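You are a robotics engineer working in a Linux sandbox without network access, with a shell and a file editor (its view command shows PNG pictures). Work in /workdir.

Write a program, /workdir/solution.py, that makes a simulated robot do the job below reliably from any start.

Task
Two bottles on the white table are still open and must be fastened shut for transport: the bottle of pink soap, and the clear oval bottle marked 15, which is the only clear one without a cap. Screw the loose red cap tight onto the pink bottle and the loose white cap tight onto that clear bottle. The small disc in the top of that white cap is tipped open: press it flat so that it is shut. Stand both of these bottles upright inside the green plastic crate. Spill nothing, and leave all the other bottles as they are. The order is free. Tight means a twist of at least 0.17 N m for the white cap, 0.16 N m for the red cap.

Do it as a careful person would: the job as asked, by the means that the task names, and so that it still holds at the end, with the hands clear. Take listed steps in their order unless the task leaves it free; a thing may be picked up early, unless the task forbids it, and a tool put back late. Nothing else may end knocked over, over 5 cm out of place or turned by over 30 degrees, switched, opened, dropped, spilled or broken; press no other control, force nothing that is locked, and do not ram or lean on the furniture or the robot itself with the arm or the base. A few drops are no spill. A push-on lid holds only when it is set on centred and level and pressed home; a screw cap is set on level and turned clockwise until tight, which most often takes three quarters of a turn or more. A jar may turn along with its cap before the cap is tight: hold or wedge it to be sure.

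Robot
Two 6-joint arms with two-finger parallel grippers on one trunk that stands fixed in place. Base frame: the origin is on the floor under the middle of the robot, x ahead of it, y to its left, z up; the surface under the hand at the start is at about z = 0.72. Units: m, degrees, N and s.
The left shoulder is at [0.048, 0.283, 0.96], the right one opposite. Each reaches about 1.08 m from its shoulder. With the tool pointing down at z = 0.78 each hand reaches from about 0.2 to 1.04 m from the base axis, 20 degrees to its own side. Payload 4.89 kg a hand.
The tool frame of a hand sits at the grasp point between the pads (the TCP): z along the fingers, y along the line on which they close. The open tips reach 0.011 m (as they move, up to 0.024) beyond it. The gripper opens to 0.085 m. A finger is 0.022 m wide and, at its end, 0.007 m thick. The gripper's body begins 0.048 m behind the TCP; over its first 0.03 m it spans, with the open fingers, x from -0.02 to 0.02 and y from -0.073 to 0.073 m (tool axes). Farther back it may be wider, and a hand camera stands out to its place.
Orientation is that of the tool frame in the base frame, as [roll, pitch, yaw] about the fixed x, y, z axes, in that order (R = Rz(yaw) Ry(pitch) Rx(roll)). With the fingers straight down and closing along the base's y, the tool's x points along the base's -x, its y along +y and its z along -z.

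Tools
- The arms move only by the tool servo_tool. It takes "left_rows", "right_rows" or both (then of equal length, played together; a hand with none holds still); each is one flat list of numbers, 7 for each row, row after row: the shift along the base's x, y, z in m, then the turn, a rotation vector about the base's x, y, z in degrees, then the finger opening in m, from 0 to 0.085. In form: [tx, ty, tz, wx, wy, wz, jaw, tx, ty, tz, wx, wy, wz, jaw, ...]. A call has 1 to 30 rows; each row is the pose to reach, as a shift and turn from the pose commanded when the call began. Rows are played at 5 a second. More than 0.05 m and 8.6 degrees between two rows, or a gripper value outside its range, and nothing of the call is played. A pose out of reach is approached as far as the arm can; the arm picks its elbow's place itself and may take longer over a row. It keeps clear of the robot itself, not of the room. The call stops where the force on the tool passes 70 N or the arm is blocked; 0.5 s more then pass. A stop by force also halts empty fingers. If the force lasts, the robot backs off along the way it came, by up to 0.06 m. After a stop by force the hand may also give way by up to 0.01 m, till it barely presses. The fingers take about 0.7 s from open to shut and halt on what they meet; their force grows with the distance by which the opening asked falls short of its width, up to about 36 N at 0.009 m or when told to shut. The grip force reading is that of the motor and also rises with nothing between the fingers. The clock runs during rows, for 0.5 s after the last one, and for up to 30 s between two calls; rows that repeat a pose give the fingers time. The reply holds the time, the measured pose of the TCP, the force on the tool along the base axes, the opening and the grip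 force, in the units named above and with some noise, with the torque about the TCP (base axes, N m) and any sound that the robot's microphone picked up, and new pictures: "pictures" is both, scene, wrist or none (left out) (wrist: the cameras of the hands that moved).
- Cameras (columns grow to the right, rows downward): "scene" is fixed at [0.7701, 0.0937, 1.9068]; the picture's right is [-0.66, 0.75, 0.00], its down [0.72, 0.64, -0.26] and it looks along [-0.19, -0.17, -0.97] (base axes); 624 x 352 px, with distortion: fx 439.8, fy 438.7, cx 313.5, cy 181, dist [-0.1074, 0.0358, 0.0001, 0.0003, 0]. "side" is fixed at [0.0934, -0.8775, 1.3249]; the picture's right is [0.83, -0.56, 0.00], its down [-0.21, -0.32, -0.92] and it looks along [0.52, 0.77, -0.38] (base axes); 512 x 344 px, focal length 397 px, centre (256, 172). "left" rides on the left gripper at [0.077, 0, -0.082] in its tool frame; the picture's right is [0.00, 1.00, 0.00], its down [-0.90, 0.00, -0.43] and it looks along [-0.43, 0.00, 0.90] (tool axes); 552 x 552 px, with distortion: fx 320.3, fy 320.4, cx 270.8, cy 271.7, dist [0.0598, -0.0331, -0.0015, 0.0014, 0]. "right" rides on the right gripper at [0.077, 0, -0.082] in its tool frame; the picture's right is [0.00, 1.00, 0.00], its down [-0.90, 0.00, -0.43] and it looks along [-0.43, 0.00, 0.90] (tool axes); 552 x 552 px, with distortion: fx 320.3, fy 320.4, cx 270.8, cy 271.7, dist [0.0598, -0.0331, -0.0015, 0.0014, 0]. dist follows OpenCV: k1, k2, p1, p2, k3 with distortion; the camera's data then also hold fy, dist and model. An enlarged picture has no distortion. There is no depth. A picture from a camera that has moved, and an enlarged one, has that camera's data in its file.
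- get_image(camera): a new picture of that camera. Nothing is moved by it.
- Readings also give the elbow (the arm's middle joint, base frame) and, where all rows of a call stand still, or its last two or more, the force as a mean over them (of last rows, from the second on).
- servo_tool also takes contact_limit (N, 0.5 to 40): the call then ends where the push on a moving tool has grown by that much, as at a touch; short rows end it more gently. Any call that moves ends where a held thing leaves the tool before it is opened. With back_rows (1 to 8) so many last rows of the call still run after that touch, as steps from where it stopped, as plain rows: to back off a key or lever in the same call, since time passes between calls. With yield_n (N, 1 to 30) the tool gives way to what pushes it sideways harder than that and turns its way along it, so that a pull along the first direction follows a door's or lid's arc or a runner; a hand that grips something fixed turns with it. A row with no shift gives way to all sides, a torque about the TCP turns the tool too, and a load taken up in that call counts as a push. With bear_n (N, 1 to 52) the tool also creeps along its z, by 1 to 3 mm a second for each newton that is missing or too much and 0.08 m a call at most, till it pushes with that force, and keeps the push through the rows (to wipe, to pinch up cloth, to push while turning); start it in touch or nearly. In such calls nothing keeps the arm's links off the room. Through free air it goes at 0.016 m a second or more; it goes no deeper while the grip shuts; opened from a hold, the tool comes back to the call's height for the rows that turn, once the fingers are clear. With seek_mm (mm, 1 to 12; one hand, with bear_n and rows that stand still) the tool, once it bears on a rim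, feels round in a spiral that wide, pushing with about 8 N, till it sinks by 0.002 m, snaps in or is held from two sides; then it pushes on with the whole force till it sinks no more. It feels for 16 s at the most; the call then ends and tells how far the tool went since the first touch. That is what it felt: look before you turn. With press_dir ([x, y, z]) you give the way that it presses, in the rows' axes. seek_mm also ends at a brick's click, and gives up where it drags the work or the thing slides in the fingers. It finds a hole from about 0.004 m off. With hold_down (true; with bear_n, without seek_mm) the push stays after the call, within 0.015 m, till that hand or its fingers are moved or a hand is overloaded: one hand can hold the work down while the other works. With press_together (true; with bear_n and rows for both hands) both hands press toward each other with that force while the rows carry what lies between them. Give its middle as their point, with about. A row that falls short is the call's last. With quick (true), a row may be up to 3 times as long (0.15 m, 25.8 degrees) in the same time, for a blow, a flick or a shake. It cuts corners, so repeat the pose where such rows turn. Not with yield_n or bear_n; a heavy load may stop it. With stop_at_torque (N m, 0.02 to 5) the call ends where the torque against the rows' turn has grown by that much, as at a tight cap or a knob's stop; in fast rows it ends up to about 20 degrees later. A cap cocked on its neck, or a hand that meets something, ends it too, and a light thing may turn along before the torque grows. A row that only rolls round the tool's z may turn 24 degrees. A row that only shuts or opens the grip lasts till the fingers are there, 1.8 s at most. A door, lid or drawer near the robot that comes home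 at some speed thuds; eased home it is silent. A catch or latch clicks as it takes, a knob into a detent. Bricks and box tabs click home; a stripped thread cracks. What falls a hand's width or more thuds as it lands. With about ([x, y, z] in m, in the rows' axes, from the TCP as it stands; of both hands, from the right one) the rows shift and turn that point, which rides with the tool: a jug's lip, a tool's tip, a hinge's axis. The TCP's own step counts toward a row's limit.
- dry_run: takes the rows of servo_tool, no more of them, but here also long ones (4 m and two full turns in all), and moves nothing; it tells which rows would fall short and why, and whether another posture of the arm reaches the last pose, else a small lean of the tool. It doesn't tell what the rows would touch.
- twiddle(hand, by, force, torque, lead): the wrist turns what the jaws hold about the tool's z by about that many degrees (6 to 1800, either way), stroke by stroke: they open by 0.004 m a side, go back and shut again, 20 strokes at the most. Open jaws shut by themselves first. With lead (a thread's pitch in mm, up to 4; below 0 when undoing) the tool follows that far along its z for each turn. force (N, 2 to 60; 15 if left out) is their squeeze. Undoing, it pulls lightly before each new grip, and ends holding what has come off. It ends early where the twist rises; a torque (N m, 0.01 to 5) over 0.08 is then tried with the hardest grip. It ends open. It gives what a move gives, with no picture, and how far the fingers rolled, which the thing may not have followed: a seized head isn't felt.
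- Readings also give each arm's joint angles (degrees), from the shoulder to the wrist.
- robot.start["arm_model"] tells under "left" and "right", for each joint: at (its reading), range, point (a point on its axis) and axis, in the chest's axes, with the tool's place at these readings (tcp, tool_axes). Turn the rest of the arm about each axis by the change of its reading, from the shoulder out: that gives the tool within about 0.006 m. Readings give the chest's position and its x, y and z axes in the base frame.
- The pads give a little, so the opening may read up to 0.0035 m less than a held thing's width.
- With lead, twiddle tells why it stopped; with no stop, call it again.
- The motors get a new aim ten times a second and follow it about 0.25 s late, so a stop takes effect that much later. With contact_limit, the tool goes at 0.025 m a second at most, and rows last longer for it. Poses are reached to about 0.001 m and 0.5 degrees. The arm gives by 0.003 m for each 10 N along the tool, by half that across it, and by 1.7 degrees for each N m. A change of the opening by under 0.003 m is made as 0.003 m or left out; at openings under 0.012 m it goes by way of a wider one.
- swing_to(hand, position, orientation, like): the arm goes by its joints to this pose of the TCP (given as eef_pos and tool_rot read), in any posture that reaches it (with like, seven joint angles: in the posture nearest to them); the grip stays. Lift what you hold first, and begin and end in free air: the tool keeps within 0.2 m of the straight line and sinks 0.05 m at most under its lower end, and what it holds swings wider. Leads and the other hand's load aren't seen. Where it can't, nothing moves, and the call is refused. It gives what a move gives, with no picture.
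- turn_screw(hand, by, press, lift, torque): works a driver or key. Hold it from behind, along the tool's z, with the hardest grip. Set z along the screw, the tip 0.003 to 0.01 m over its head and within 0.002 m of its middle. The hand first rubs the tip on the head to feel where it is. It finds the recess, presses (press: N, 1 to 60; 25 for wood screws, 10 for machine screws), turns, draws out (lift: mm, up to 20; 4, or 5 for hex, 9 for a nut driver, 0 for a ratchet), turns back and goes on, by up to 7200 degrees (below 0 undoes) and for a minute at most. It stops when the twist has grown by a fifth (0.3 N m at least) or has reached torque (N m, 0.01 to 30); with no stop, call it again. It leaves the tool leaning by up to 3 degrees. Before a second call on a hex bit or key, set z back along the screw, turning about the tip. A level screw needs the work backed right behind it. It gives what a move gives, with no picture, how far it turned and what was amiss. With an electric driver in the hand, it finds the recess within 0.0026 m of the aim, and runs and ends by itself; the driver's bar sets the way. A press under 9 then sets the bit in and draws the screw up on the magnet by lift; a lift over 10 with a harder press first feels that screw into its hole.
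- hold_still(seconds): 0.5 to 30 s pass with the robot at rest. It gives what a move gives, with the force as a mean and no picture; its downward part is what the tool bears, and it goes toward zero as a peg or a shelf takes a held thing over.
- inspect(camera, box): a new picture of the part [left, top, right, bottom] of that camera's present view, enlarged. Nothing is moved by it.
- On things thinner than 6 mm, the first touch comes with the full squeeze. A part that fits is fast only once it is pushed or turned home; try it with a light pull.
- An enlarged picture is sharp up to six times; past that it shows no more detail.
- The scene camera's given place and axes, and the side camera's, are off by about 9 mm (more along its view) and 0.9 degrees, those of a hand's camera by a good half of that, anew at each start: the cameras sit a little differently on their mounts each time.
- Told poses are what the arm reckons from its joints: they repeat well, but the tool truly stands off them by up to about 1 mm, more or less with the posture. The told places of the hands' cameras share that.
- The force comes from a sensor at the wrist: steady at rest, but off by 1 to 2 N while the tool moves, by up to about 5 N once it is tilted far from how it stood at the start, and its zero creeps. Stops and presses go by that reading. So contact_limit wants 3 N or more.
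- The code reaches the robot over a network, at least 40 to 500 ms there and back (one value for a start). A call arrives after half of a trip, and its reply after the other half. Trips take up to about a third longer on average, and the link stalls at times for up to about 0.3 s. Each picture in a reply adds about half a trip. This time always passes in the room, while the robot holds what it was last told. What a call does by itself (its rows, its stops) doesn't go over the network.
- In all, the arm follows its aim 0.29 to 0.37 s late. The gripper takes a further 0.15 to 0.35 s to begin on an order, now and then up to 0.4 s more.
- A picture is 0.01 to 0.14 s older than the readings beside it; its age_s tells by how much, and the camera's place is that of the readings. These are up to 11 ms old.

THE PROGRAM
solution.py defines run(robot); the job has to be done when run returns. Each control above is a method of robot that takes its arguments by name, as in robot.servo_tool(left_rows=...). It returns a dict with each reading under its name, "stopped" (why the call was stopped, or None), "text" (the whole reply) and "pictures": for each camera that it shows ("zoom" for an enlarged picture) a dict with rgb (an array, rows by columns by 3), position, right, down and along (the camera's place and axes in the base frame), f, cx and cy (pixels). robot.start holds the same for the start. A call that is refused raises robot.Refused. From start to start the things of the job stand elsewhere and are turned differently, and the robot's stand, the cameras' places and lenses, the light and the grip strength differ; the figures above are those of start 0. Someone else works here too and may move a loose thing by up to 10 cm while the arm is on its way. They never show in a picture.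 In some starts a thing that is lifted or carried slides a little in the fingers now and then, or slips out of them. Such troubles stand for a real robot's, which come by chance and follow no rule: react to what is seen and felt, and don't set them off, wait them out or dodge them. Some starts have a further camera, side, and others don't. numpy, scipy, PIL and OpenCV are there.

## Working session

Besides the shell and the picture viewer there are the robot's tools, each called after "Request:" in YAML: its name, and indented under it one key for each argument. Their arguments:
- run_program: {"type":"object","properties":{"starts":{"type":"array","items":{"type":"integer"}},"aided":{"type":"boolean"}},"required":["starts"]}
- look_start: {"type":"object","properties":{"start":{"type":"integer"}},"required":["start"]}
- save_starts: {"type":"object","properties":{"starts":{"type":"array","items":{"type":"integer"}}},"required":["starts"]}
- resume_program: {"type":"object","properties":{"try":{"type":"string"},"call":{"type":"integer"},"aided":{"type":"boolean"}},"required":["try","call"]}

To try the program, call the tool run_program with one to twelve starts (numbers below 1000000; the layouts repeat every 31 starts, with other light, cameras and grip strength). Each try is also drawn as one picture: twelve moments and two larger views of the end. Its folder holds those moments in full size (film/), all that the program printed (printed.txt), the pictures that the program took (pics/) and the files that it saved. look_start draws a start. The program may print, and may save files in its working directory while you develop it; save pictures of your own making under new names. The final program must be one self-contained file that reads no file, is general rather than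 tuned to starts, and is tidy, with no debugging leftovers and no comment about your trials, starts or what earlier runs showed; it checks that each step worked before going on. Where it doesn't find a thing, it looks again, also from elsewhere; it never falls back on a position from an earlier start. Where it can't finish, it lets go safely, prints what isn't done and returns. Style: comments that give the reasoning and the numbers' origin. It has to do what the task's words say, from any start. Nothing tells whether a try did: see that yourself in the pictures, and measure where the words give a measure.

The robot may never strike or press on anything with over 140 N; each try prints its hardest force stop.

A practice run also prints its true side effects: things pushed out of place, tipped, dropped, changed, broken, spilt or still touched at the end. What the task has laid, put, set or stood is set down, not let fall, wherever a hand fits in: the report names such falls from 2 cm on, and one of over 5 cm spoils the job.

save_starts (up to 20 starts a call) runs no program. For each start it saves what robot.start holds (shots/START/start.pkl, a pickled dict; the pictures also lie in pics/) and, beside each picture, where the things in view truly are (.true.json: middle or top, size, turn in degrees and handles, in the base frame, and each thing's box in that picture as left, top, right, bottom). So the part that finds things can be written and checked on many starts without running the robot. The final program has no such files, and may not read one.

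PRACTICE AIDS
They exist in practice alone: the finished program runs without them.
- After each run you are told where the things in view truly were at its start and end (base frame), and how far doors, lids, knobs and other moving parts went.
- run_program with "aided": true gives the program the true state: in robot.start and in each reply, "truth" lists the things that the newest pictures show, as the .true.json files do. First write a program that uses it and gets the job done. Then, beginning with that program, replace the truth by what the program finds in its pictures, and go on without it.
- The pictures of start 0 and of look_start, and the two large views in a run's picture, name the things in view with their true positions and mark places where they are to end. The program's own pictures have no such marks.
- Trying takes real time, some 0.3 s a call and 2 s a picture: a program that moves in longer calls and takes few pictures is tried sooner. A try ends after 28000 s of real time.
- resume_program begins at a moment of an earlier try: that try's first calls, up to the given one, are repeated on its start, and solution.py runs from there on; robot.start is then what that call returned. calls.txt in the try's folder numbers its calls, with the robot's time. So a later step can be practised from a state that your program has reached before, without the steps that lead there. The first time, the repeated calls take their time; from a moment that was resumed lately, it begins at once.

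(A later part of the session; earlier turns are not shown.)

```bash
cd /workdir; mkdir -p dev; cat > dev/summ.py <<'E'
import pickle,json,glob,sys
import numpy as np
for i in range(40):
    s=pickle.load(open(f'shots/{i}/start.pkl','rb'))
    th={}
    for f in glob.glob(f'shots/{i}/pics/*.true.json'):
        for t in json.load(open(f))['things']: th[t['name']]=t
    o=f'{i:2d} {"S" if "side" in s["pictures"] else "-"} '
    for n in sorted(th):
        t=th[n]; o+=f"{n[:5]} {t['centre']} {t.get('yaw',t.get('axis'))} | "
    print(o)
    print('      ',s['left_eef_pos'],s['right_eef_pos'],s['left_tool_rot'],s['chest position'],s['pictures']['scene']['position'],s['pictures']['scene']['f'],s['pictures']['left']['f'],s['pictures']['left']['rgb'].shape,[th[n].get('size') for n in sorted(th)])
E
python3 dev/summ.py
```

```text
 0 S first [0.5, 0.22, 0.745] [-0.98, 0.17, 0.0] | oil b [0.443, 0.268, 0.797] 116.0 | pink  [0.676, 0.056, 0.792] 94.0 | plast [0.676, -0.277, 0.805] 20.0 | 
       [0.503, 0.2475, 1.1948] [0.5363, -0.163, 1.1631] [180.0, 0.0, -180.0] [-0.0001, -0.0003, 0.9599] [0.7701 0.0937 1.9068] 439.8 320.3 (552, 552, 3) [None, [0.065, 0.036, 0.154], [0.057, 0.057, 0.145], [0.4, 0.3, 0.17]]
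 1 S first [0.5, 0.22, 0.745] [-0.98, 0.17, 0.0] | oil b [0.654, 0.41, 0.797] -9.0 | pink  [0.676, 0.071, 0.792] 64.0 | plast [0.601, -0.344, 0.805] 177.0 | red c [0.51, 0.08, 0.73] -90.0 | white [0.5, 0.22, 0.731] -90.0 | 
       [0.5127, 0.3083, 1.118] [0.5504, -0.1053, 1.1322] [-180.0, -0.1, 180.0] [0.0003, 0.0, 0.96] [0.7189 0.3477 2.2025] 439.8 320.3 (552, 552, 3) [None, [0.065, 0.036, 0.154], [0.057, 0.057, 0.145], [0.4, 0.3, 0.17], [0.03, 0.03, 0.019], [0.026, 0.025, 0.022]]
 2 S first [0.4, 0.22, 0.745] [-0.98, 0.17, 0.0] | oil b [0.446, 0.155, 0.797] -63.0 | pink  [0.547, 0.194, 0.792] 136.0 | plast [0.514, -0.213, 0.805] -134.0 | white [0.4, 0.22, 0.731] -90.0 | 
       [0.5236, 0.2976, 1.1336] [0.4694, -0.0664, 1.1911] [-180.0, 0.0, 180.0] [-0.0, 0.0, 0.9601] [0.5407 0.147  2.2237] 439.8 320.3 (552, 552, 3) [None, [0.065, 0.036, 0.154], [0.057, 0.057, 0.145], [0.4, 0.3, 0.17], [0.026, 0.025, 0.022]]
 3 S first [0.5, 0.22, 0.745] [-0.98, 0.17, 0.0] | oil b [0.698, 0.439, 0.797] 140.0 | pink  [0.654, 0.319, 0.792] 165.0 | plast [0.582, -0.337, 0.805] -83.0 | white [0.5, 0.22, 0.731] -90.0 | 
       [0.5841, 0.4461, 1.1053] [0.4681, -0.0725, 1.1707] [-180.0, 0.0, 180.0] [0.0, -0.0, 0.9601] [0.7681 0.3993 2.221 ] 387.1 320.3 (552, 552, 3) [None, [0.065, 0.036, 0.154], [0.057, 0.057, 0.145], [0.4, 0.3, 0.17], [0.026, 0.025, 0.022]]
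 4 S first [0.5, 0.22, 0.745] [-0.98, 0.17, 0.0] | near  [1.011, 0.322, 0.882] [-0.79, -0.62, 0.0] | oil b [0.589, 0.185, 0.797] -125.0 | pink  [0.704, 0.273, 0.792] 69.0 | plast [0.635, -0.177, 0.805] -5.0 | white [0.5, 0.22, 0.731] -90.0 | 
       [0.6516, 0.3869, 1.117] [0.4637, -0.0973, 1.2026] [-180.0, 0.0, -180.0] [-0.0001, 0.0, 0.9601] [0.6892 0.2523 1.8486] 408.2 320.3 (552, 552, 3) [None, None, [0.065, 0.036, 0.154], [0.057, 0.057, 0.145], [0.4, 0.3, 0.17], [0.026, 0.025, 0.022]]
 5 S first [0.4, 0.17, 0.745] [-0.98, 0.17, 0.0] | oil b [0.546, 0.347, 0.797] -98.0 | pink  [0.599, 0.09, 0.792] 120.0 | plast [0.471, -0.364, 0.805] -76.0 | white [0.4, 0.17, 0.731] -90.0 | 
       [0.4882, 0.2746, 1.121] [0.4623, -0.105, 1.1783] [180.0, -0.1, 180.0] [-0.0, -0.0, 0.9599] [ 0.6249 -0.0032  1.9253] 414.8 320.3 (552, 552, 3) [None, [0.065, 0.036, 0.154], [0.057, 0.057, 0.145], [0.4, 0.3, 0.17], [0.026, 0.025, 0.022]]
 6 S first [0.45, 0.17, 0.745] [-0.98, 0.17, 0.0] | oil b [0.656, 0.383, 0.797] 9.0 | pink  [0.527, 0.041, 0.792] -13.0 | plast [0.518, -0.27, 0.805] -90.0 | 
       [0.4942, 0.356, 1.1516] [0.525, -0.1957, 1.1573] [-179.8, -0.1, 179.9] [0.0001, 0.0, 0.96] [0.2119 0.0221 1.8523] 439.8 320.3 (552, 552, 3) [None, [0.065, 0.036, 0.154], [0.057, 0.057, 0.145], [0.4, 0.3, 0.17]]
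 7 S first [0.5, 0.22, 0.745] [-0.98, 0.17, 0.0] | oil b [0.577, 0.335, 0.797] 32.0 | pink  [0.588, 0.088, 0.792] -106.0 | plast [0.635, -0.278, 0.805] -70.0 | red c [0.51, 0.08, 0.73] -90.0 | white [0.5, 0.22, 0.731] -90.0 | 
       [0.5176, 0.3258, 1.1616] [0.5345, -0.168, 1.1048] [-180.0, 0.0, -180.0] [0.0, -0.0001, 0.9602] [ 7.0800e-01 -2.1000e-03  2.2645e+00] 439.8 320.3 (552, 552, 3) [None, [0.065, 0.036, 0.154], [0.057, 0.057, 0.145], [0.4, 0.3, 0.17], [0.03, 0.03, 0.019], [0.026, 0.025, 0.022]]
 8 S first [0.4, 0.27, 0.745] [-0.98, 0.17, 0.0] | oil b [0.378, 0.351, 0.797] 142.0 | pink  [0.536, 0.285, 0.792] 127.0 | plast [0.505, -0.166, 0.805] -114.0 | red c [0.41, 0.13, 0.73] -90.0 | 
       [0.4718, 0.5227, 1.1977] [0.4741, -0.0107, 1.1022] [-180.0, 0.0, -180.0] [-0.0, -0.0001, 0.9601] [0.5575 0.2497 2.2937] 439.8 320.3 (552, 552, 3) [None, [0.065, 0.036, 0.154], [0.057, 0.057, 0.145], [0.4, 0.3, 0.17], [0.03, 0.03, 0.019]]
 9 S first [0.5, 0.27, 0.745] [-0.98, 0.17, 0.0] | oil b [0.569, 0.26, 0.797] -50.0 | pink  [0.722, 0.135, 0.792] -58.0 | plast [0.655, -0.152, 0.805] -93.0 | white [0.5, 0.27, 0.731] -90.0 | 
       [0.4785, 0.3503, 1.1429] [0.4656, -0.0901, 1.1572] [-180.0, 0.0, -180.0] [0.0002, 0.0001, 0.96] [0.7464 0.2029 1.7932] 439.8 320.3 (552, 552, 3) [None, [0.065, 0.036, 0.154], [0.057, 0.057, 0.145], [0.4, 0.3, 0.17], [0.026, 0.025, 0.022]]
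10 S first [0.45, 0.17, 0.745] [-0.98, 0.17, 0.0] | oil b [0.578, 0.153, 0.797] -167.0 | pink  [0.589, 0.065, 0.792] 128.0 | plast [0.591, -0.3, 0.805] -16.0 | red c [0.46, 0.03, 0.73] -90.0 | white [0.45, 0.17, 0.731] -90.0 | 
       [0.5222, 0.2031, 1.1367] [0.5375, -0.1601, 1.1344] [-179.9, 0.1, 180.0] [-0.0, -0.0, 0.9601] [0.621  0.0535 2.1793] 439.8 320.3 (552, 552, 3) [None, [0.065, 0.036, 0.154], [0.057, 0.057, 0.145], [0.4, 0.3, 0.17], [0.03, 0.03, 0.019], [0.026, 0.025, 0.022]]
11 S first [0.5, 0.17, 0.745] [-0.98, 0.17, 0.0] | oil b [0.589, 0.333, 0.797] 152.0 | pink  [0.7, 0.099, 0.792] -41.0 | plast [0.643, -0.292, 0.805] 82.0 | red c [0.51, 0.03, 0.73] -90.0 | white [0.5, 0.17, 0.731] -90.0 | 
       [0.4944, 0.2636, 1.1676] [0.5346, -0.1686, 1.1251] [-179.9, -0.1, -179.9] [0.0, 0.0, 0.9601] [0.6315 0.0579 1.9049] 305.1 320.3 (552, 552, 3) [None, [0.065, 0.036, 0.154], [0.057, 0.057, 0.145], [0.4, 0.3, 0.17], [0.03, 0.03, 0.019], [0.026, 0.025, 0.022]]
12 S first [0.4, 0.17, 0.745] [-0.98, 0.17, 0.0] | oil b [0.588, 0.358, 0.797] -136.0 | pink  [0.541, 0.236, 0.792] -46.0 | plast [0.441, -0.246, 0.805] -82.0 | red c [0.41, 0.03, 0.73] -90.0 | third [0.908, -0.048, 0.882] [0.96, -0.28, 0.0] | white [0.908, -0.048, 0.868] -86.0 | 
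       [0.5747, 0.5179, 1.1424] [0.5512, -0.103, 1.1166] [180.0, 0.0, -180.0] [0.0002, 0.0, 0.9601] [0.5616 0.3067 2.2521] 438.1 320.3 (552, 552, 3) [None, [0.065, 0.036, 0.154], [0.057, 0.057, 0.145], [0.4, 0.3, 0.17], [0.03, 0.03, 0.019], None, [0.026, 0.025, 0.022]]
13 S first [0.45, 0.22, 0.745] [-0.98, 0.17, 0.0] | oil b [0.39, 0.32, 0.797] -124.0 | pink  [0.387, 0.018, 0.792] 69.0 | plast [0.571, -0.341, 0.805] -20.0 | 
       [0.4756, 0.2971, 1.1959] [0.5501, -0.1068, 1.1356] [-180.0, 0.0, 180.0] [-0.0001, -0.0001, 0.96] [ 0.1645 -0.066   1.9284] 439.8 320.3 (552, 552, 3) [None, [0.065, 0.036, 0.154], [0.057, 0.057, 0.145], [0.4, 0.3, 0.17]]
14 S first [0.5, 0.22, 0.745] [-0.98, 0.17, 0.0] | oil b [0.697, 0.32, 0.797] -102.0 | pink  [0.574, 0.009, 0.792] -169.0 | plast [0.563, -0.319, 0.805] 72.0 | white [0.5, 0.22, 0.731] -90.0 | 
       [0.553, 0.3805, 1.1167] [0.5316, -0.1783, 1.1544] [-180.0, 0.0, -180.0] [0.0, 0.0001, 0.9601] [ 0.6349 -0.0516  1.9166] 352.8 320.3 (552, 552, 3) [None, [0.065, 0.036, 0.154], [0.057, 0.057, 0.145], [0.4, 0.3, 0.17], [0.026, 0.025, 0.022]]
15 S first [0.5, 0.22, 0.745] [-0.98, 0.17, 0.0] | oil b [0.688, 0.423, 0.797] 91.0 | pink  [0.623, 0.132, 0.792] 169.0 | plast [0.537, -0.221, 0.805] 98.0 | red c [0.51, 0.08, 0.73] -90.0 | 
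       [0.5709, 0.4144, 1.2085] [0.5455, -0.1283, 1.1069] [180.0, 0.0, -180.0] [-0.0001, -0.0, 0.9601] [0.7319 0.4344 2.177 ] 418.3 320.3 (552, 552, 3) [None, [0.065, 0.036, 0.154], [0.057, 0.057, 0.145], [0.4, 0.3, 0.17], [0.03, 0.03, 0.019]]
16 S first [0.4, 0.17, 0.745] [-0.98, 0.17, 0.0] | near  [0.911, 0.272, 0.882] [-0.79, -0.62, 0.0] | oil b [0.601, 0.367, 0.797] -111.0 | pink  [0.369, -0.049, 0.792] 73.0 | plast [0.506, -0.349, 0.805] 162.0 | white [0.4, 0.17, 0.731] -90.0 | 
       [0.5564, 0.3524, 1.1119] [0.5351, -0.1667, 1.1339] [-179.9, 0.1, 179.9] [-0.0, 0.0002, 0.9599] [0.2739 0.0221 1.9333] 439.8 320.3 (552, 552, 3) [None, None, [0.065, 0.036, 0.154], [0.057, 0.057, 0.145], [0.4, 0.3, 0.17], [0.026, 0.025, 0.022]]
17 S first [0.5, 0.22, 0.745] [-0.98, 0.17, 0.0] | oil b [0.456, 0.154, 0.797] -109.0 | pink  [0.428, 0.036, 0.792] 2.0 | plast [0.656, -0.276, 0.805] 163.0 | red c [0.51, 0.08, 0.73] -90.0 | white [0.5, 0.22, 0.731] -90.0 | 
       [0.4864, 0.2784, 1.1099] [0.5353, -0.1666, 1.1809] [-180.0, 0.0, 180.0] [0.0, 0.0003, 0.9598] [0.4671 0.0486 1.9111] 379.0 320.3 (552, 552, 3) [None, [0.065, 0.036, 0.154], [0.057, 0.057, 0.145], [0.4, 0.3, 0.17], [0.03, 0.03, 0.019], [0.026, 0.025, 0.022]]
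18 S first [0.5, 0.27, 0.745] [-0.98, 0.17, 0.0] | oil b [0.674, 0.345, 0.797] -38.0 | pink  [0.636, 0.174, 0.792] -4.0 | plast [0.649, -0.267, 0.805] 62.0 | red c [0.51, 0.13, 0.73] -90.0 | white [0.5, 0.27, 0.731] -90.0 | 
       [0.6125, 0.3513, 1.1554] [0.4717, -0.0502, 1.1426] [-180.0, 0.1, 180.0] [0.0001, 0.0, 0.9599] [0.6448 0.2233 1.8869] 346.6 320.3 (552, 552, 3) [None, [0.065, 0.036, 0.154], [0.057, 0.057, 0.145], [0.4, 0.3, 0.17], [0.03, 0.03, 0.019], [0.026, 0.025, 0.022]]
19 S first [0.45, 0.17, 0.745] [-0.98, 0.17, 0.0] | oil b [0.663, 0.373, 0.797] 116.0 | pink  [0.452, 0.11, 0.792] -75.0 | plast [0.567, -0.216, 0.805] 4.0 | red c [0.46, 0.03, 0.73] -90.0 | 
       [0.5327, 0.3318, 1.1622] [0.469, -0.0717, 1.1688] [180.0, 0.0, 180.0] [0.0001, -0.0002, 0.9599] [0.5078 0.1672 1.8734] 279.6 320.3 (552, 552, 3) [None, [0.065, 0.036, 0.154], [0.057, 0.057, 0.145], [0.4, 0.3, 0.17], [0.03, 0.03, 0.019]]
20 S first [0.45, 0.17, 0.745] [-0.98, 0.17, 0.0] | oil b [0.661, 0.379, 0.797] -72.0 | pink  [0.564, 0.121, 0.792] -13.0 | plast [0.531, -0.386, 0.805] -164.0 | red c [0.46, 0.03, 0.73] -90.0 | white [0.45, 0.17, 0.731] -90.0 | 
       [0.5471, 0.3006, 1.1404] [0.5483, -0.1155, 1.1306] [-180.0, 0.0, 180.0] [0.0, 0.0, 0.96] [ 0.7864 -0.2252  1.9003] 256.8 320.3 (552, 552, 3) [None, [0.065, 0.036, 0.154], [0.057, 0.057, 0.145], [0.4, 0.3, 0.17], [0.03, 0.03, 0.019], [0.026, 0.025, 0.022]]
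21 S first [0.5, 0.22, 0.745] [-0.98, 0.17, 0.0] | oil b [0.43, 0.312, 0.797] 46.0 | pink  [0.632, 0.039, 0.792] 123.0 | plast [0.61, -0.265, 0.805] 107.0 | 
       [0.5177, 0.3175, 1.1924] [0.5794, -0.2053, 1.1484] [180.0, 0.0, 180.0] [-0.0001, 0.0002, 0.96] [0.6514 0.0678 1.9168] 439.8 320.3 (552, 552, 3) [None, [0.065, 0.036, 0.154], [0.057, 0.057, 0.145], [0.4, 0.3, 0.17]]
22 S first [0.45, 0.22, 0.745] [-0.98, 0.17, 0.0] | oil b [0.384, 0.303, 0.797] -15.0 | pink  [0.562, 0.063, 0.792] 118.0 | plast [0.54, -0.282, 0.805] -77.0 | 
       [0.5969, 0.4228, 1.1851] [0.4547, -0.1364, 1.2027] [180.0, 0.0, -180.0] [-0.0, -0.0002, 0.96] [0.5425 0.0328 1.9618] 358.1 320.3 (552, 552, 3) [None, [0.065, 0.036, 0.154], [0.057, 0.057, 0.145], [0.4, 0.3, 0.17]]
23 S first [0.45, 0.17, 0.745] [-0.98, 0.17, 0.0] | oil b [0.515, 0.174, 0.797] -125.0 | pink  [0.649, 0.159, 0.792] 6.0 | plast [0.576, -0.371, 0.805] -11.0 | white [0.45, 0.17, 0.731] -90.0 | 
       [0.5552, 0.2875, 1.1457] [0.5202, -0.2085, 1.1622] [180.0, 0.1, -179.9] [-0.0001, 0.0001, 0.96] [0.6896 0.2567 2.1885] 439.8 320.3 (552, 552, 3) [None, [0.065, 0.036, 0.154], [0.057, 0.057, 0.145], [0.4, 0.3, 0.17], [0.026, 0.025, 0.022]]
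24 S first [0.5, 0.22, 0.745] [-0.98, 0.17, 0.0] | oil b [0.711, 0.164, 0.797] 101.0 | pink  [0.588, 0.076, 0.792] -126.0 | plast [0.681, -0.334, 0.805] 102.0 | 
       [0.4821, 0.2869, 1.1872] [0.4485, -0.1574, 1.2106] [-180.0, 0.0, 180.0] [0.0001, -0.0001, 0.96] [0.7155 0.1183 1.8995] 429.4 320.3 (552, 552, 3) [None, [0.065, 0.036, 0.154], [0.057, 0.057, 0.145], [0.4, 0.3, 0.17]]
25 S first [0.45, 0.27, 0.745] [-0.98, 0.17, 0.0] | oil b [0.662, 0.4, 0.797] -116.0 | pink  [0.537, 0.214, 0.792] -111.0 | plast [0.635, -0.28, 0.805] -77.0 | red c [0.46, 0.13, 0.73] -90.0 | 
       [0.5357, 0.4714, 1.1939] [0.4719, -0.0477, 1.1422] [-180.0, 0.0, 180.0] [0.0, -0.0, 0.9599] [0.5327 0.3188 2.2984] 414.9 320.3 (552, 552, 3) [None, [0.065, 0.036, 0.154], [0.057, 0.057, 0.145], [0.4, 0.3, 0.17], [0.03, 0.03, 0.019]]
26 S first [0.5, 0.22, 0.745] [-0.98, 0.17, 0.0] | oil b [0.584, 0.322, 0.797] 122.0 | pink  [0.544, 0.011, 0.792] -166.0 | plast [0.725, -0.352, 0.805] 93.0 | white [0.5, 0.22, 0.731] -90.0 | 
       [0.4906, 0.2706, 1.1468] [0.5286, -0.1876, 1.1734] [-179.9, 0.0, -180.0] [-0.0, -0.0001, 0.96] [ 0.6987 -0.0069  2.2992] 439.8 320.3 (552, 552, 3) [None, [0.065, 0.036, 0.154], [0.057, 0.057, 0.145], [0.4, 0.3, 0.17], [0.026, 0.025, 0.022]]
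27 S first [0.45, 0.17, 0.745] [-0.98, 0.17, 0.0] | oil b [0.448, 0.279, 0.797] 124.0 | pink  [0.674, -0.028, 0.792] -49.0 | plast [0.651, -0.379, 0.805] -145.0 | white [0.45, 0.17, 0.731] -90.0 | 
       [0.5253, 0.2792, 1.1172] [0.5235, -0.2004, 1.1866] [-180.0, 0.0, 180.0] [0.0, 0.0002, 0.9601] [ 0.5859 -0.0776  1.9889] 438.0 320.3 (552, 552, 3) [None, [0.065, 0.036, 0.154], [0.057, 0.057, 0.145], [0.4, 0.3, 0.17], [0.026, 0.025, 0.022]]
28 S first [0.45, 0.27, 0.745] [-0.98, 0.17, 0.0] | oil b [0.622, 0.284, 0.797] 109.0 | pink  [0.632, 0.184, 0.792] 24.0 | plast [0.597, -0.167, 0.805] -75.0 | red c [0.46, 0.13, 0.73] -90.0 | 
       [0.5462, 0.4331, 1.1805] [0.5547, -0.0808, 1.1119] [-180.0, 0.0, -179.9] [0.0001, -0.0001, 0.96] [0.5728 0.2816 1.8725] 424.4 320.3 (552, 552, 3) [None, [0.065, 0.036, 0.154], [0.057, 0.057, 0.145], [0.4, 0.3, 0.17], [0.03, 0.03, 0.019]]
29 S first [0.45, 0.22, 0.745] [-0.98, 0.17, 0.0] | oil b [0.44, 0.134, 0.797] 14.0 | pink  [0.526, 0.001, 0.792] 1.0 | plast [0.562, -0.252, 0.805] -175.0 | red c [0.46, 0.08, 0.73] -90.0 | white [0.45, 0.22, 0.731] -90.0 | 
       [0.5329, 0.264, 1.1195] [0.5246, -0.1969, 1.1734] [180.0, 0.0, 180.0] [0.0001, -0.0, 0.96] [0.5476 0.1079 2.1862] 439.8 320.3 (552, 552, 3) [None, [0.065, 0.036, 0.154], [0.057, 0.057, 0.145], [0.4, 0.3, 0.17], [0.03, 0.03, 0.019], [0.026, 0.025, 0.022]]
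30 S first [0.5, 0.27, 0.745] [-0.98, 0.17, 0.0] | oil b [0.523, 0.405, 0.797] -166.0 | pink  [0.6, 0.108, 0.792] -43.0 | plast [0.679, -0.155, 0.805] -86.0 | white [0.5, 0.27, 0.731] -90.0 | 
       [0.5216, 0.4906, 1.1041] [0.474, -0.0262, 1.1757] [-180.0, 0.0, -180.0] [-0.0001, -0.0, 0.9601] [0.5441 0.3401 1.8789] 365.3 320.3 (552, 552, 3) [None, [0.065, 0.036, 0.154], [0.057, 0.057, 0.145], [0.4, 0.3, 0.17], [0.026, 0.025, 0.022]]
31 S first [0.5, 0.22, 0.745] [-0.98, 0.17, 0.0] | oil b [0.443, 0.268, 0.797] 116.0 | pink  [0.676, 0.056, 0.792] 94.0 | plast [0.676, -0.277, 0.805] 20.0 | 
       [0.5501, 0.321, 1.1901] [0.5356, -0.1659, 1.1697] [-180.0, 0.0, 180.0] [-0.0, 0.0001, 0.9601] [0.3964 0.1519 2.2624] 375.6 320.3 (552, 552, 3) [None, [0.065, 0.036, 0.154], [0.057, 0.057, 0.145], [0.4, 0.3, 0.17]]
32 S first [0.5, 0.22, 0.745] [-0.98, 0.17, 0.0] | oil b [0.654, 0.41, 0.797] -9.0 | pink  [0.676, 0.071, 0.792] 64.0 | plast [0.601, -0.344, 0.805] 177.0 | red c [0.51, 0.08, 0.73] -90.0 | white [0.5, 0.22, 0.731] -90.0 | 
       [0.5036, 0.2478, 1.1296] [0.533, -0.1752, 1.1452] [179.9, 0.0, -179.9] [-0.0, 0.0, 0.9601] [0.6451 0.0225 1.9221] 356.2 320.3 (552, 552, 3) [None, [0.065, 0.036, 0.154], [0.057, 0.057, 0.145], [0.4, 0.3, 0.17], [0.03, 0.03, 0.019], [0.026, 0.025, 0.022]]
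33 S first [0.4, 0.22, 0.745] [-0.98, 0.17, 0.0] | near  [0.911, 0.322, 0.882] [-0.79, -0.62, 0.0] | oil b [0.446, 0.155, 0.797] -63.0 | pink  [0.547, 0.194, 0.792] 136.0 | plast [0.514, -0.213, 0.805] -134.0 | red c [0.41, 0.08, 0.73] -90.0 | third [0.908, 0.002, 0.882] [0.96, -0.28, 0.0] | white [0.908, 0.002, 0.868] -86.0 | 
       [0.6153, 0.4046, 1.1507] [0.5557, -0.0728, 1.1108] [180.0, 0.0, -180.0] [0.0001, 0.0001, 0.96] [0.1284 0.1448 1.8421] 439.8 320.3 (552, 552, 3) [None, None, [0.065, 0.036, 0.154], [0.057, 0.057, 0.145], [0.4, 0.3, 0.17], [0.03, 0.03, 0.019], None, [0.026, 0.025, 0.022]]
34 S first [0.5, 0.22, 0.745] [-0.98, 0.17, 0.0] | oil b [0.698, 0.439, 0.797] 140.0 | pink  [0.654, 0.319, 0.792] 165.0 | plast [0.582, -0.337, 0.805] -83.0 | red c [0.51, 0.08, 0.73] -90.0 | 
       [0.5932, 0.5266, 1.1182] [0.5499, -0.1095, 1.1129] [-180.0, 0.0, -180.0] [-0.0, -0.0, 0.9599] [0.737  0.3401 1.8755] 315.8 320.3 (552, 552, 3) [None, [0.065, 0.036, 0.154], [0.057, 0.057, 0.145], [0.4, 0.3, 0.17], [0.03, 0.03, 0.019]]
35 S first [0.5, 0.22, 0.745] [-0.98, 0.17, 0.0] | oil b [0.589, 0.185, 0.797] -125.0 | pink  [0.704, 0.273, 0.792] 69.0 | plast [0.635, -0.177, 0.805] -5.0 | 
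       [0.4799, 0.3689, 1.1682] [0.468, -0.0768, 1.1549] [-179.9, 0.0, -179.9] [0.0, 0.0001, 0.96] [0.7006 0.344  1.787 ] 424.8 320.3 (552, 552, 3) [None, [0.065, 0.036, 0.154], [0.057, 0.057, 0.145], [0.4, 0.3, 0.17]]
36 S first [0.4, 0.17, 0.745] [-0.98, 0.17, 0.0] | oil b [0.546, 0.347, 0.797] -98.0 | pink  [0.599, 0.09, 0.792] 120.0 | plast [0.471, -0.364, 0.805] -76.0 | 
       [0.4792, 0.2911, 1.1696] [0.4572, -0.126, 1.1783] [-180.0, 0.0, -180.0] [0.0, 0.0002, 0.96] [0.6223 0.2338 2.2429] 439.8 320.3 (552, 552, 3) [None, [0.065, 0.036, 0.154], [0.057, 0.057, 0.145], [0.4, 0.3, 0.17]]
37 S first [0.45, 0.17, 0.745] [-0.98, 0.17, 0.0] | oil b [0.656, 0.383, 0.797] 9.0 | pink  [0.527, 0.041, 0.792] -13.0 | plast [0.518, -0.27, 0.805] -90.0 | white [0.45, 0.17, 0.731] -90.0 | 
       [0.4657, 0.3118, 1.1379] [0.4489, -0.1541, 1.2019] [180.0, 0.0, -180.0] [-0.0001, -0.0, 0.96] [0.6609 0.1116 2.2333] 365.9 320.3 (552, 552, 3) [None, [0.065, 0.036, 0.154], [0.057, 0.057, 0.145], [0.4, 0.3, 0.17], [0.026, 0.025, 0.022]]
38 S first [0.5, 0.22, 0.745] [-0.98, 0.17, 0.0] | oil b [0.577, 0.335, 0.797] 32.0 | pink  [0.588, 0.088, 0.792] -106.0 | plast [0.635, -0.278, 0.805] -70.0 | 
       [0.5741, 0.4215, 1.1714] [0.5465, -0.126, 1.1303] [180.0, 0.0, 180.0] [0.0001, 0.0003, 0.9599] [0.6596 0.1491 1.9279] 377.3 320.3 (552, 552, 3) [None, [0.065, 0.036, 0.154], [0.057, 0.057, 0.145], [0.4, 0.3, 0.17]]
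39 S first [0.4, 0.27, 0.745] [-0.98, 0.17, 0.0] | oil b [0.378, 0.351, 0.797] 142.0 | pink  [0.536, 0.285, 0.792] 127.0 | plast [0.505, -0.166, 0.805] -114.0 | red c [0.41, 0.13, 0.73] -90.0 | 
       [0.5008, 0.5789, 1.1695] [0.4742, 0.0138, 1.1131] [-180.0, 0.0, 180.0] [0.0001, 0.0, 0.96] [0.5884 0.3745 1.9169] 439.8 320.3 (552, 552, 3) [None, [0.065, 0.036, 0.154], [0.057, 0.057, 0.145], [0.4, 0.3, 0.17], [0.03, 0.03, 0.019]]
```

```bash
cd /workdir; cat > dev/mont.py <<'E'
import sys,cv2,numpy as np
def montage(files,out,cols,scale=1.0,labels=None):
    ims=[cv2.imread(f) if isinstance(f,str) else f for f in files]
    ims=[cv2.resize(i,None,fx=scale,fy=scale,interpolation=cv2.INTER_AREA if scale<1 else cv2.INTER_CUBIC) for i in ims]
    h=max(i.shape[0] for i in ims); w=max(i.shape[1] for i in ims)
    rows=(len(ims)+cols-1)//cols
    M=np.zeros((rows*h,cols*w,3),np.uint8)
    for k,i in enumerate(ims):
        r,c=divmod(k,cols); M[r*h:r*h+i.shape[0],c*w:c*w+i.shape[1]]=i
        if labels: cv2.putText(M,str(labels[k]),(c*w+3,r*h+15),cv2.FONT_HERSHEY_SIMPLEX,0.5,(0,255,255),1)
    cv2.imwrite(out,M)
if __name__=='__main__':
    montage(sys.argv[4:],sys.argv[1],int(sys.argv[2]),float(sys.argv[3]),[f.split('/')[-1] for f in sys.argv[4:]])
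E
python3 -c "
import sys; sys.path.insert(0,'dev')
from mont import *
montage([f'shots/{i}/pics/000_scene.png' for i in range(12)],'dev/m1.png',3,1,list(range(12)))
montage([f'shots/{i}/pics/000_left.png' for i in range(12)],'dev/m2.png',4,0.85,list(range(12)))
"
```

```text
(no output)
```

View /workdir/dev/m1.png

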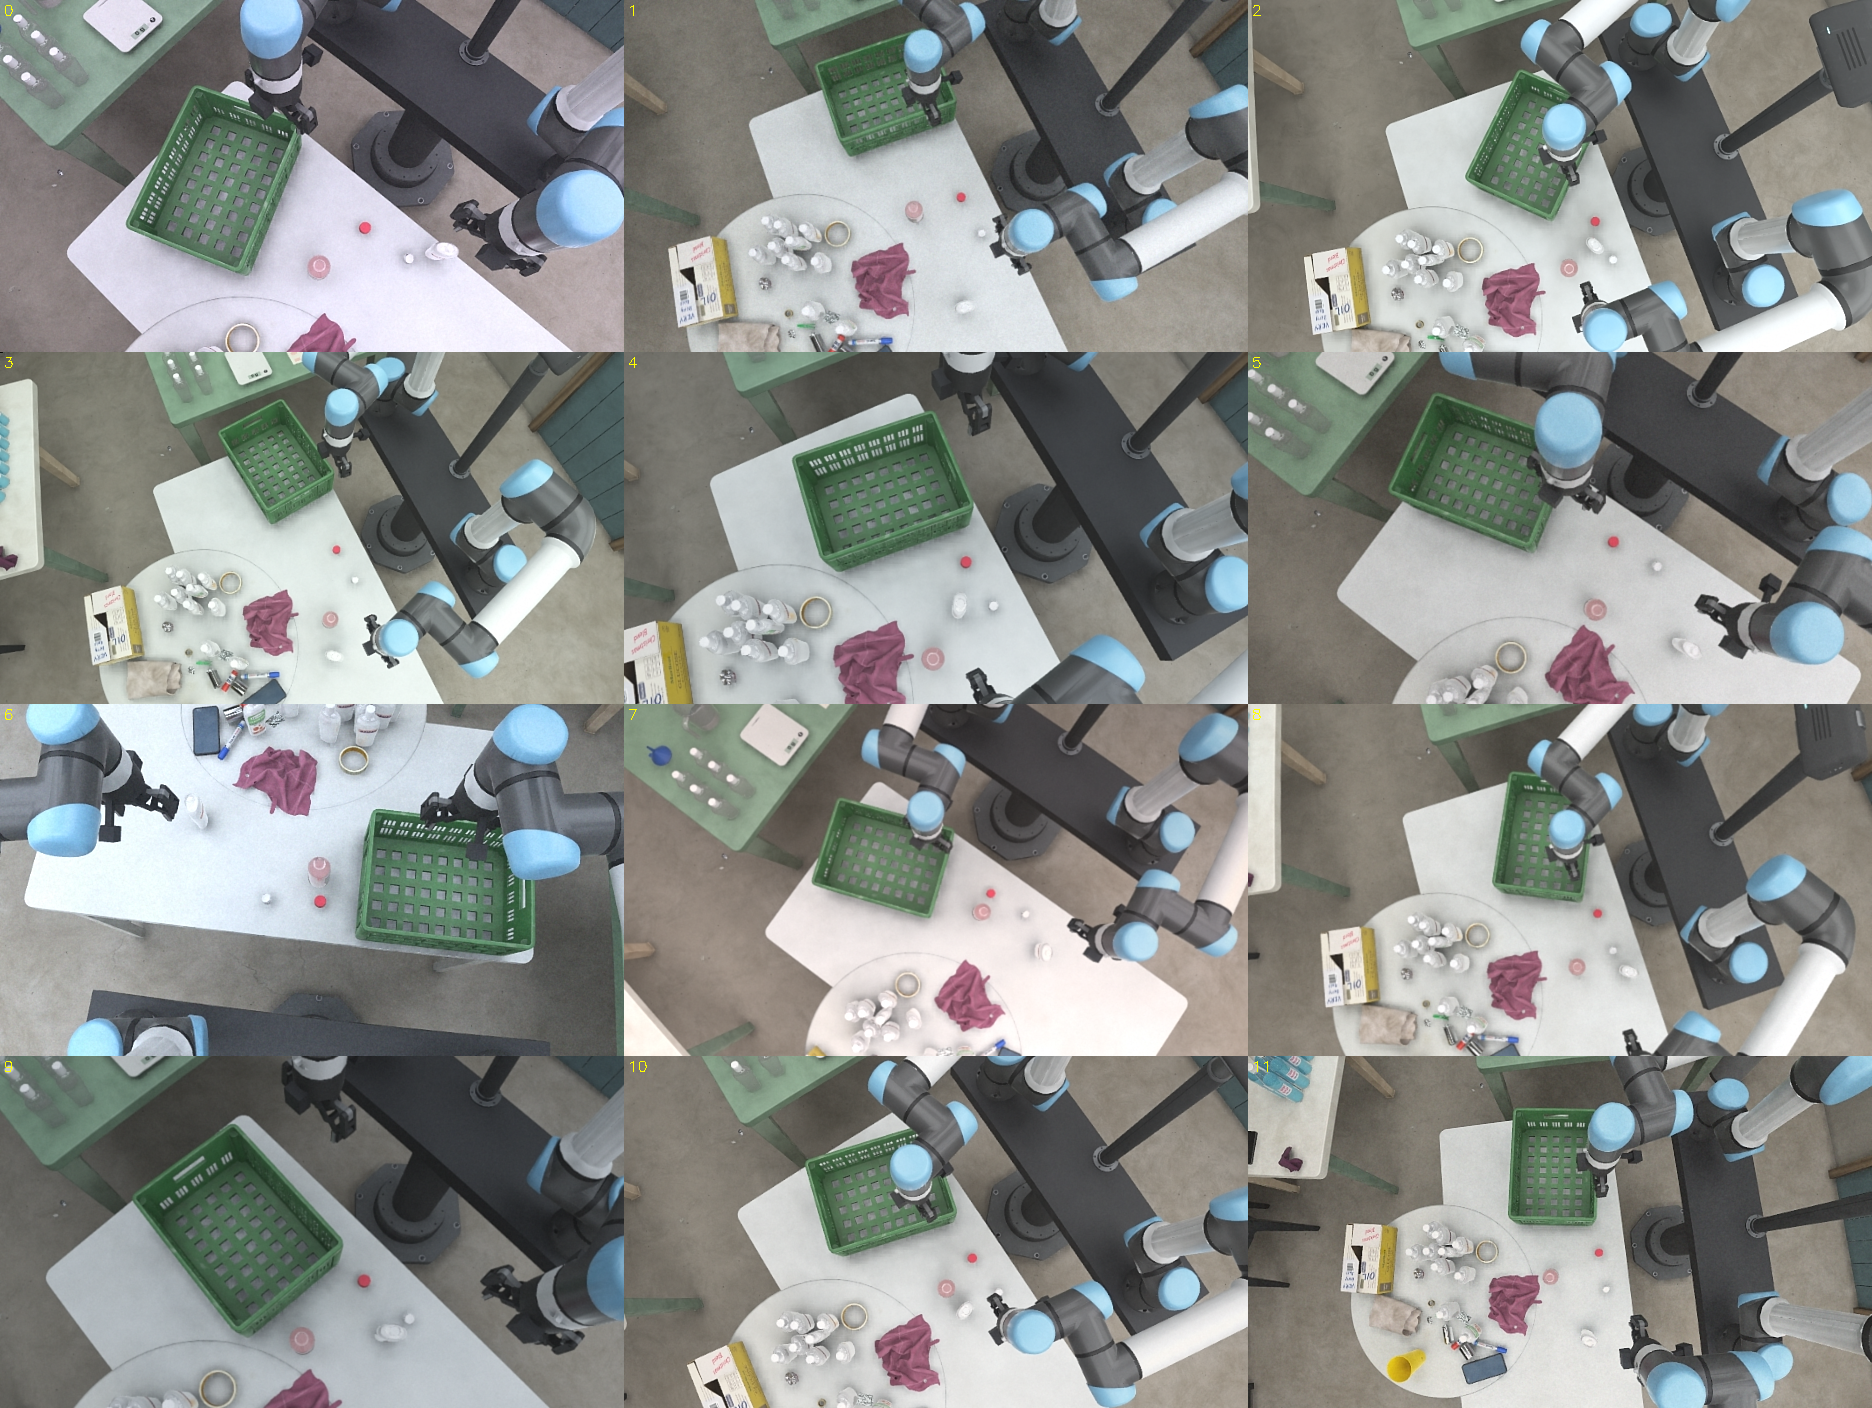

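View /workdir/dev/m2.png

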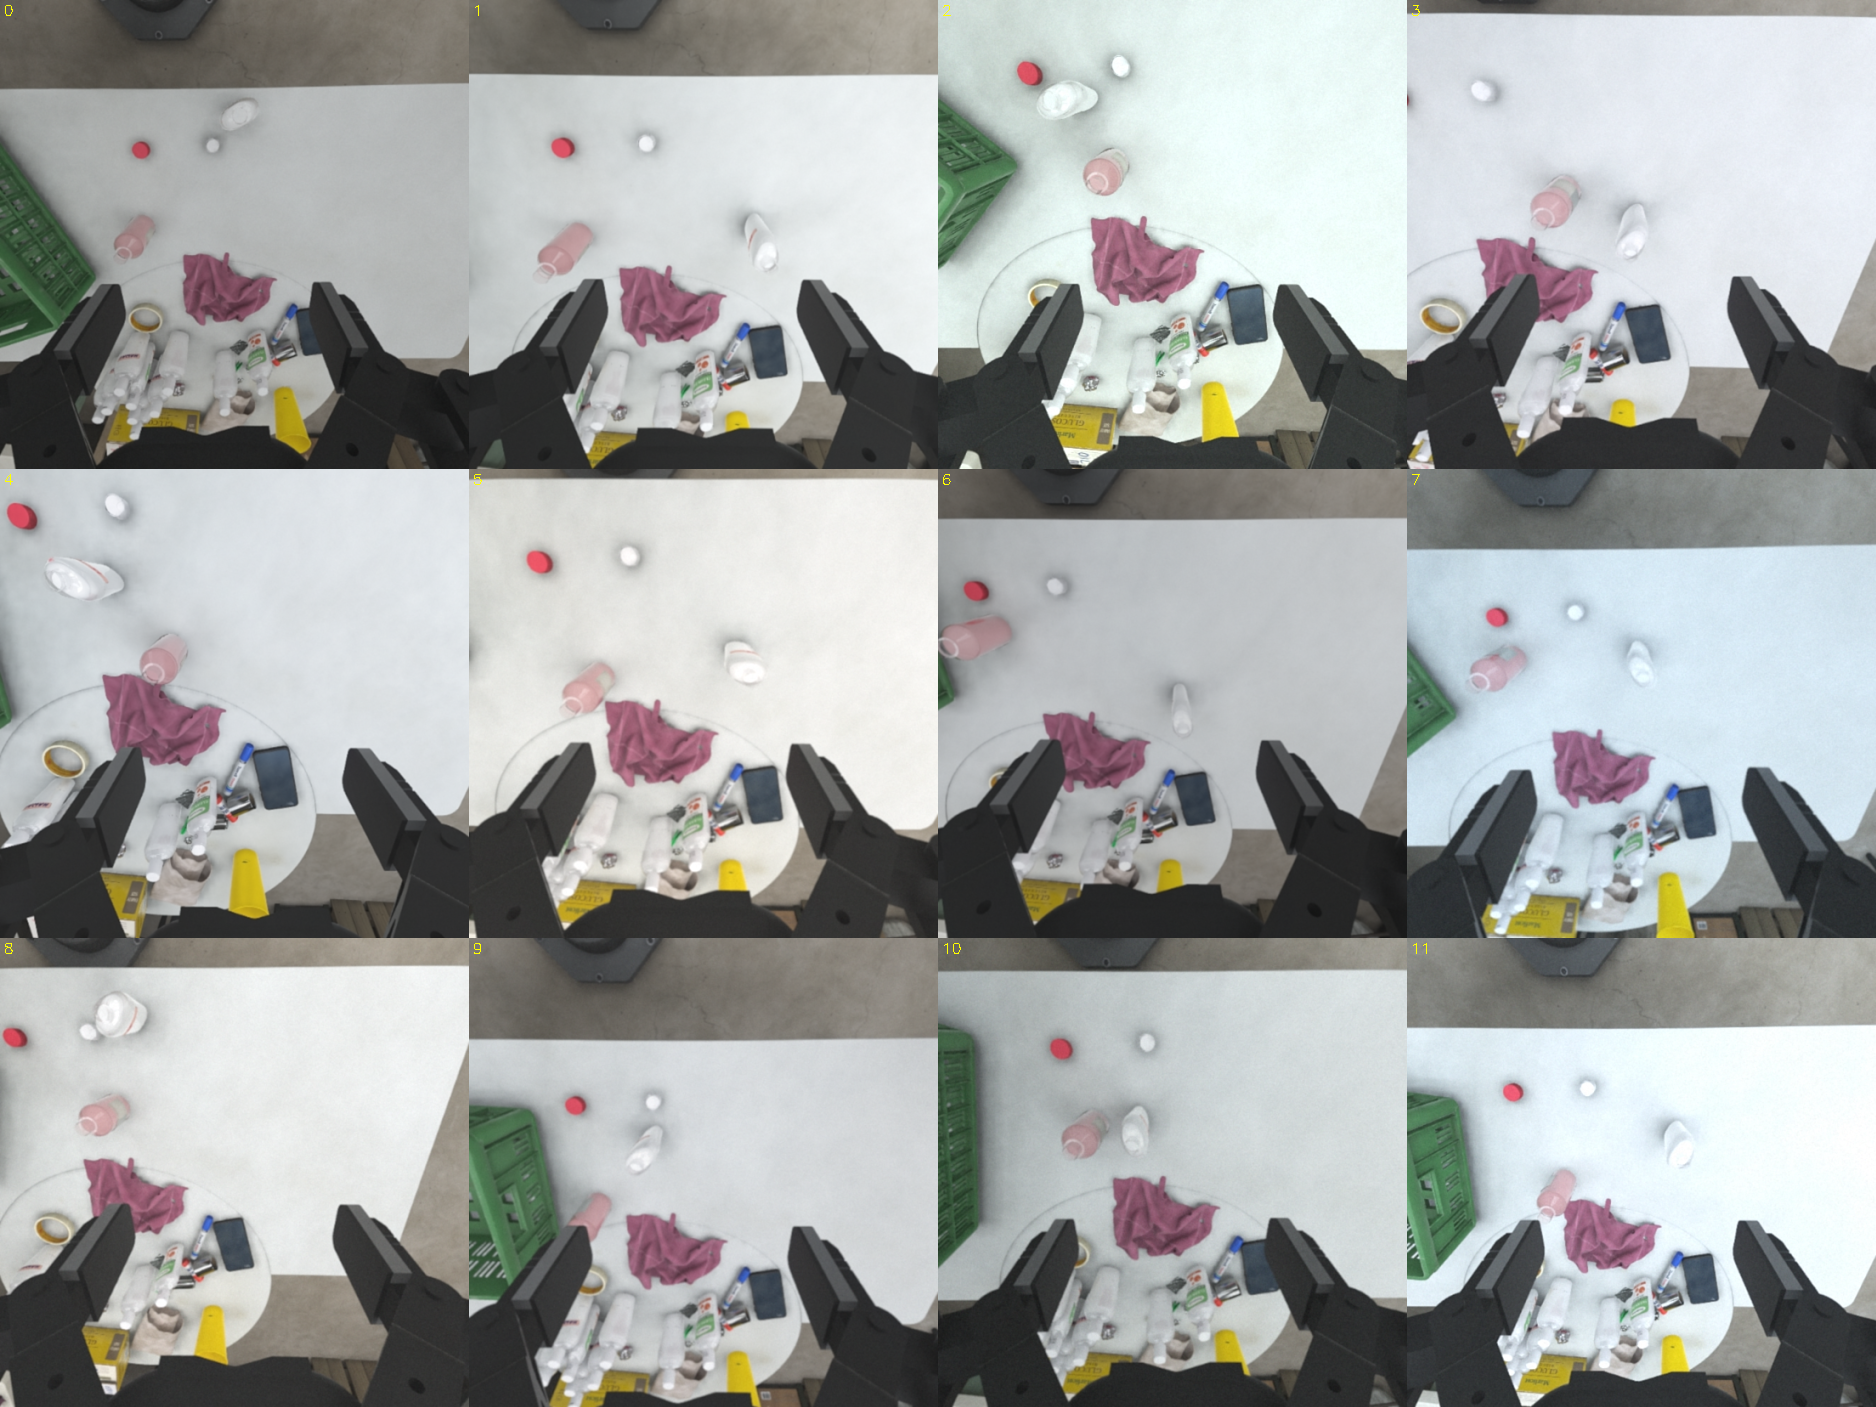

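```bash
cd /workdir; cat > dev/lib.py <<'E'
import numpy as np, cv2, pickle, json
from scipy.spatial.transform import Rotation as Rot
np.set_printoptions(precision=4, suppress=True, linewidth=200)
def down(yaw=0.0, tilt=0.0):
    # yaw 0: camera on the robot's side; tilt>0 leans fingers away from the camera side
    return Rot.from_euler('z',yaw,degrees=True)*Rot.from_euler('y',-tilt,degrees=True)*Rot.from_euler('xyz',[180,0,180],degrees=True)
class Bot:
    def __init__(s,robot):
        s.r=robot; s.last=robot.start; s.jaw={'left':0.085,'right':0.085}; s.n=0; s.truth={}
        s.note(robot.start)
    def note(s,rep):
        if 'left_eef_pos' in rep: s.last=rep
        for t in rep.get('truth',[]) or []: s.truth[t['name']]=t
        return rep
    def pos(s,h): return np.array(s.last[h+'_eef_pos'],float)
    def rot(s,h): return Rot.from_euler('xyz',s.last[h+'_tool_rot'],degrees=True)
    def show(s,h,tag=''):
        l=s.last
        print(tag,'t',l['t'],h,l[h+'_eef_pos'],l[h+'_tool_rot'],'F',l[h+'_force'],'T',l[h+'_torque'],'w',l[h+'_gripper_width'],l[h+'_grasp_force'],'q',l[h+'_joint angles'],'stop:',l['stopped'])
    def move(s,h,p=None,R=None,jaw=None,step=0.04,ang=8.0,hold=1,**kw):
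        if jaw is not None: s.jaw[h]=jaw
        p0,R0=s.pos(h),s.rot(h)
        d=np.zeros(3) if p is None else np.asarray(p,float)-p0
        w=np.zeros(3) if R is None else (R*R0.inv()).as_rotvec(degrees=True)
        n=max(1,int(np.ceil(max(np.linalg.norm(d)/step,np.linalg.norm(w)/ang))))
        parts=int(np.ceil(n/(30-hold))); n=int(np.ceil(n/parts))
        for k in range(parts):
            rows=[]
            for i in list(range(1,n+1))+[n]*(hold if k==parts-1 else 0):
                rows+=[*(d*i/n/parts),*(w*i/n/parts),s.jaw[h]]
            rep=s.note(s.r.servo_tool(**{h+'_rows':[float(x) for x in rows]},**kw))
            if rep['stopped']: break
        return rep
    def rows(s,h,rows,**kw):
        return s.note(s.r.servo_tool(**{h+'_rows':[float(x) for r in rows for x in r]},**kw))
    def pic(s,cam,name=None):
        rep=s.note(s.r.get_image(camera=cam)); p=rep['pictures'][cam]
        if name: pickle.dump({'pic':p,'read':{k:v for k,v in s.last.items() if k not in('pictures','text')},'truth':rep.get('truth')},open(name+'.pkl','wb'))
        return p
    def zoom(s,cam,box,name=None):
        rep=s.note(s.r.inspect(camera=cam,box=[int(b) for b in box])); p=rep['pictures']['zoom']
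        if name: pickle.dump({'pic':p,'read':{k:v for k,v in s.last.items() if k not in('pictures','text')},'truth':rep.get('truth')},open(name+'.pkl','wb'))
        return p
def project(p,X):
    X=np.asarray(X,float)-p['position']
    z=X@p['along']; x=X@p['right']/z; y=X@p['down']/z
    if p.get('dist') is not None:
        k1,k2,p1,p2,k3=p['dist']; r2=x*x+y*y; g=1+k1*r2+k2*r2*r2+k3*r2**3
        x,y=x*g+2*p1*x*y+p2*(r2+2*x*x),y*g+p1*(r2+2*y*y)+2*p2*x*y
    return np.stack([p['cx']+p['f']*x,p['cy']+p.get('fy',p['f'])*y],-1)
E
cat > dev/e1.py <<'E'
def run(robot):
    b=Bot(robot); T=b.truth
    print(json.dumps(T))
    h='left'
    wc=np.array([0.5,0.22,0.744]); rc=np.array([0.51,0.08,0.739])
    oil=np.array(T['oil bottle']['centre'][:2]+[0.874]); pink=np.array(T['pink soap bottle']['centre'][:2]+[0.865])
    for name,X in (('wc',wc),('rc',rc),('oil',oil),('pink',pink)):
        b.move(h,[X[0],X[1],0.98],down(0)); b.show(h,name)
        b.move(h,X+[0,0,0.05],down(0)); b.show(h,name)
        p=b.pic(h,name+'_a'); u=project(p,X)
        z=b.zoom(h,[u[0]-60,u[1]-60,u[0]+60,u[1]+60],name+'_z')
        print({k:(v if k!='rgb' else v.shape) for k,v in z.items()})
        print(b.last['text'])
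        b.move(h,[X[0],X[1],0.98],down(0))
    p=b.pic('side')
    for X in (wc,oil-[0,0,0.07],pink-[0,0,0.07]):
        u=project(p,X); b.zoom('side',[u[0]-35,u[1]-35,u[0]+35,u[1]+35])
    u=project(p,b.pos(h)+[0,0,0.08]); b.zoom('side',[u[0]-70,u[1]-70,u[0]+70,u[1]+70])
    print(json.dumps(T))
E
cat dev/lib.py dev/e1.py > solution.py
```

```text
(no output)
```

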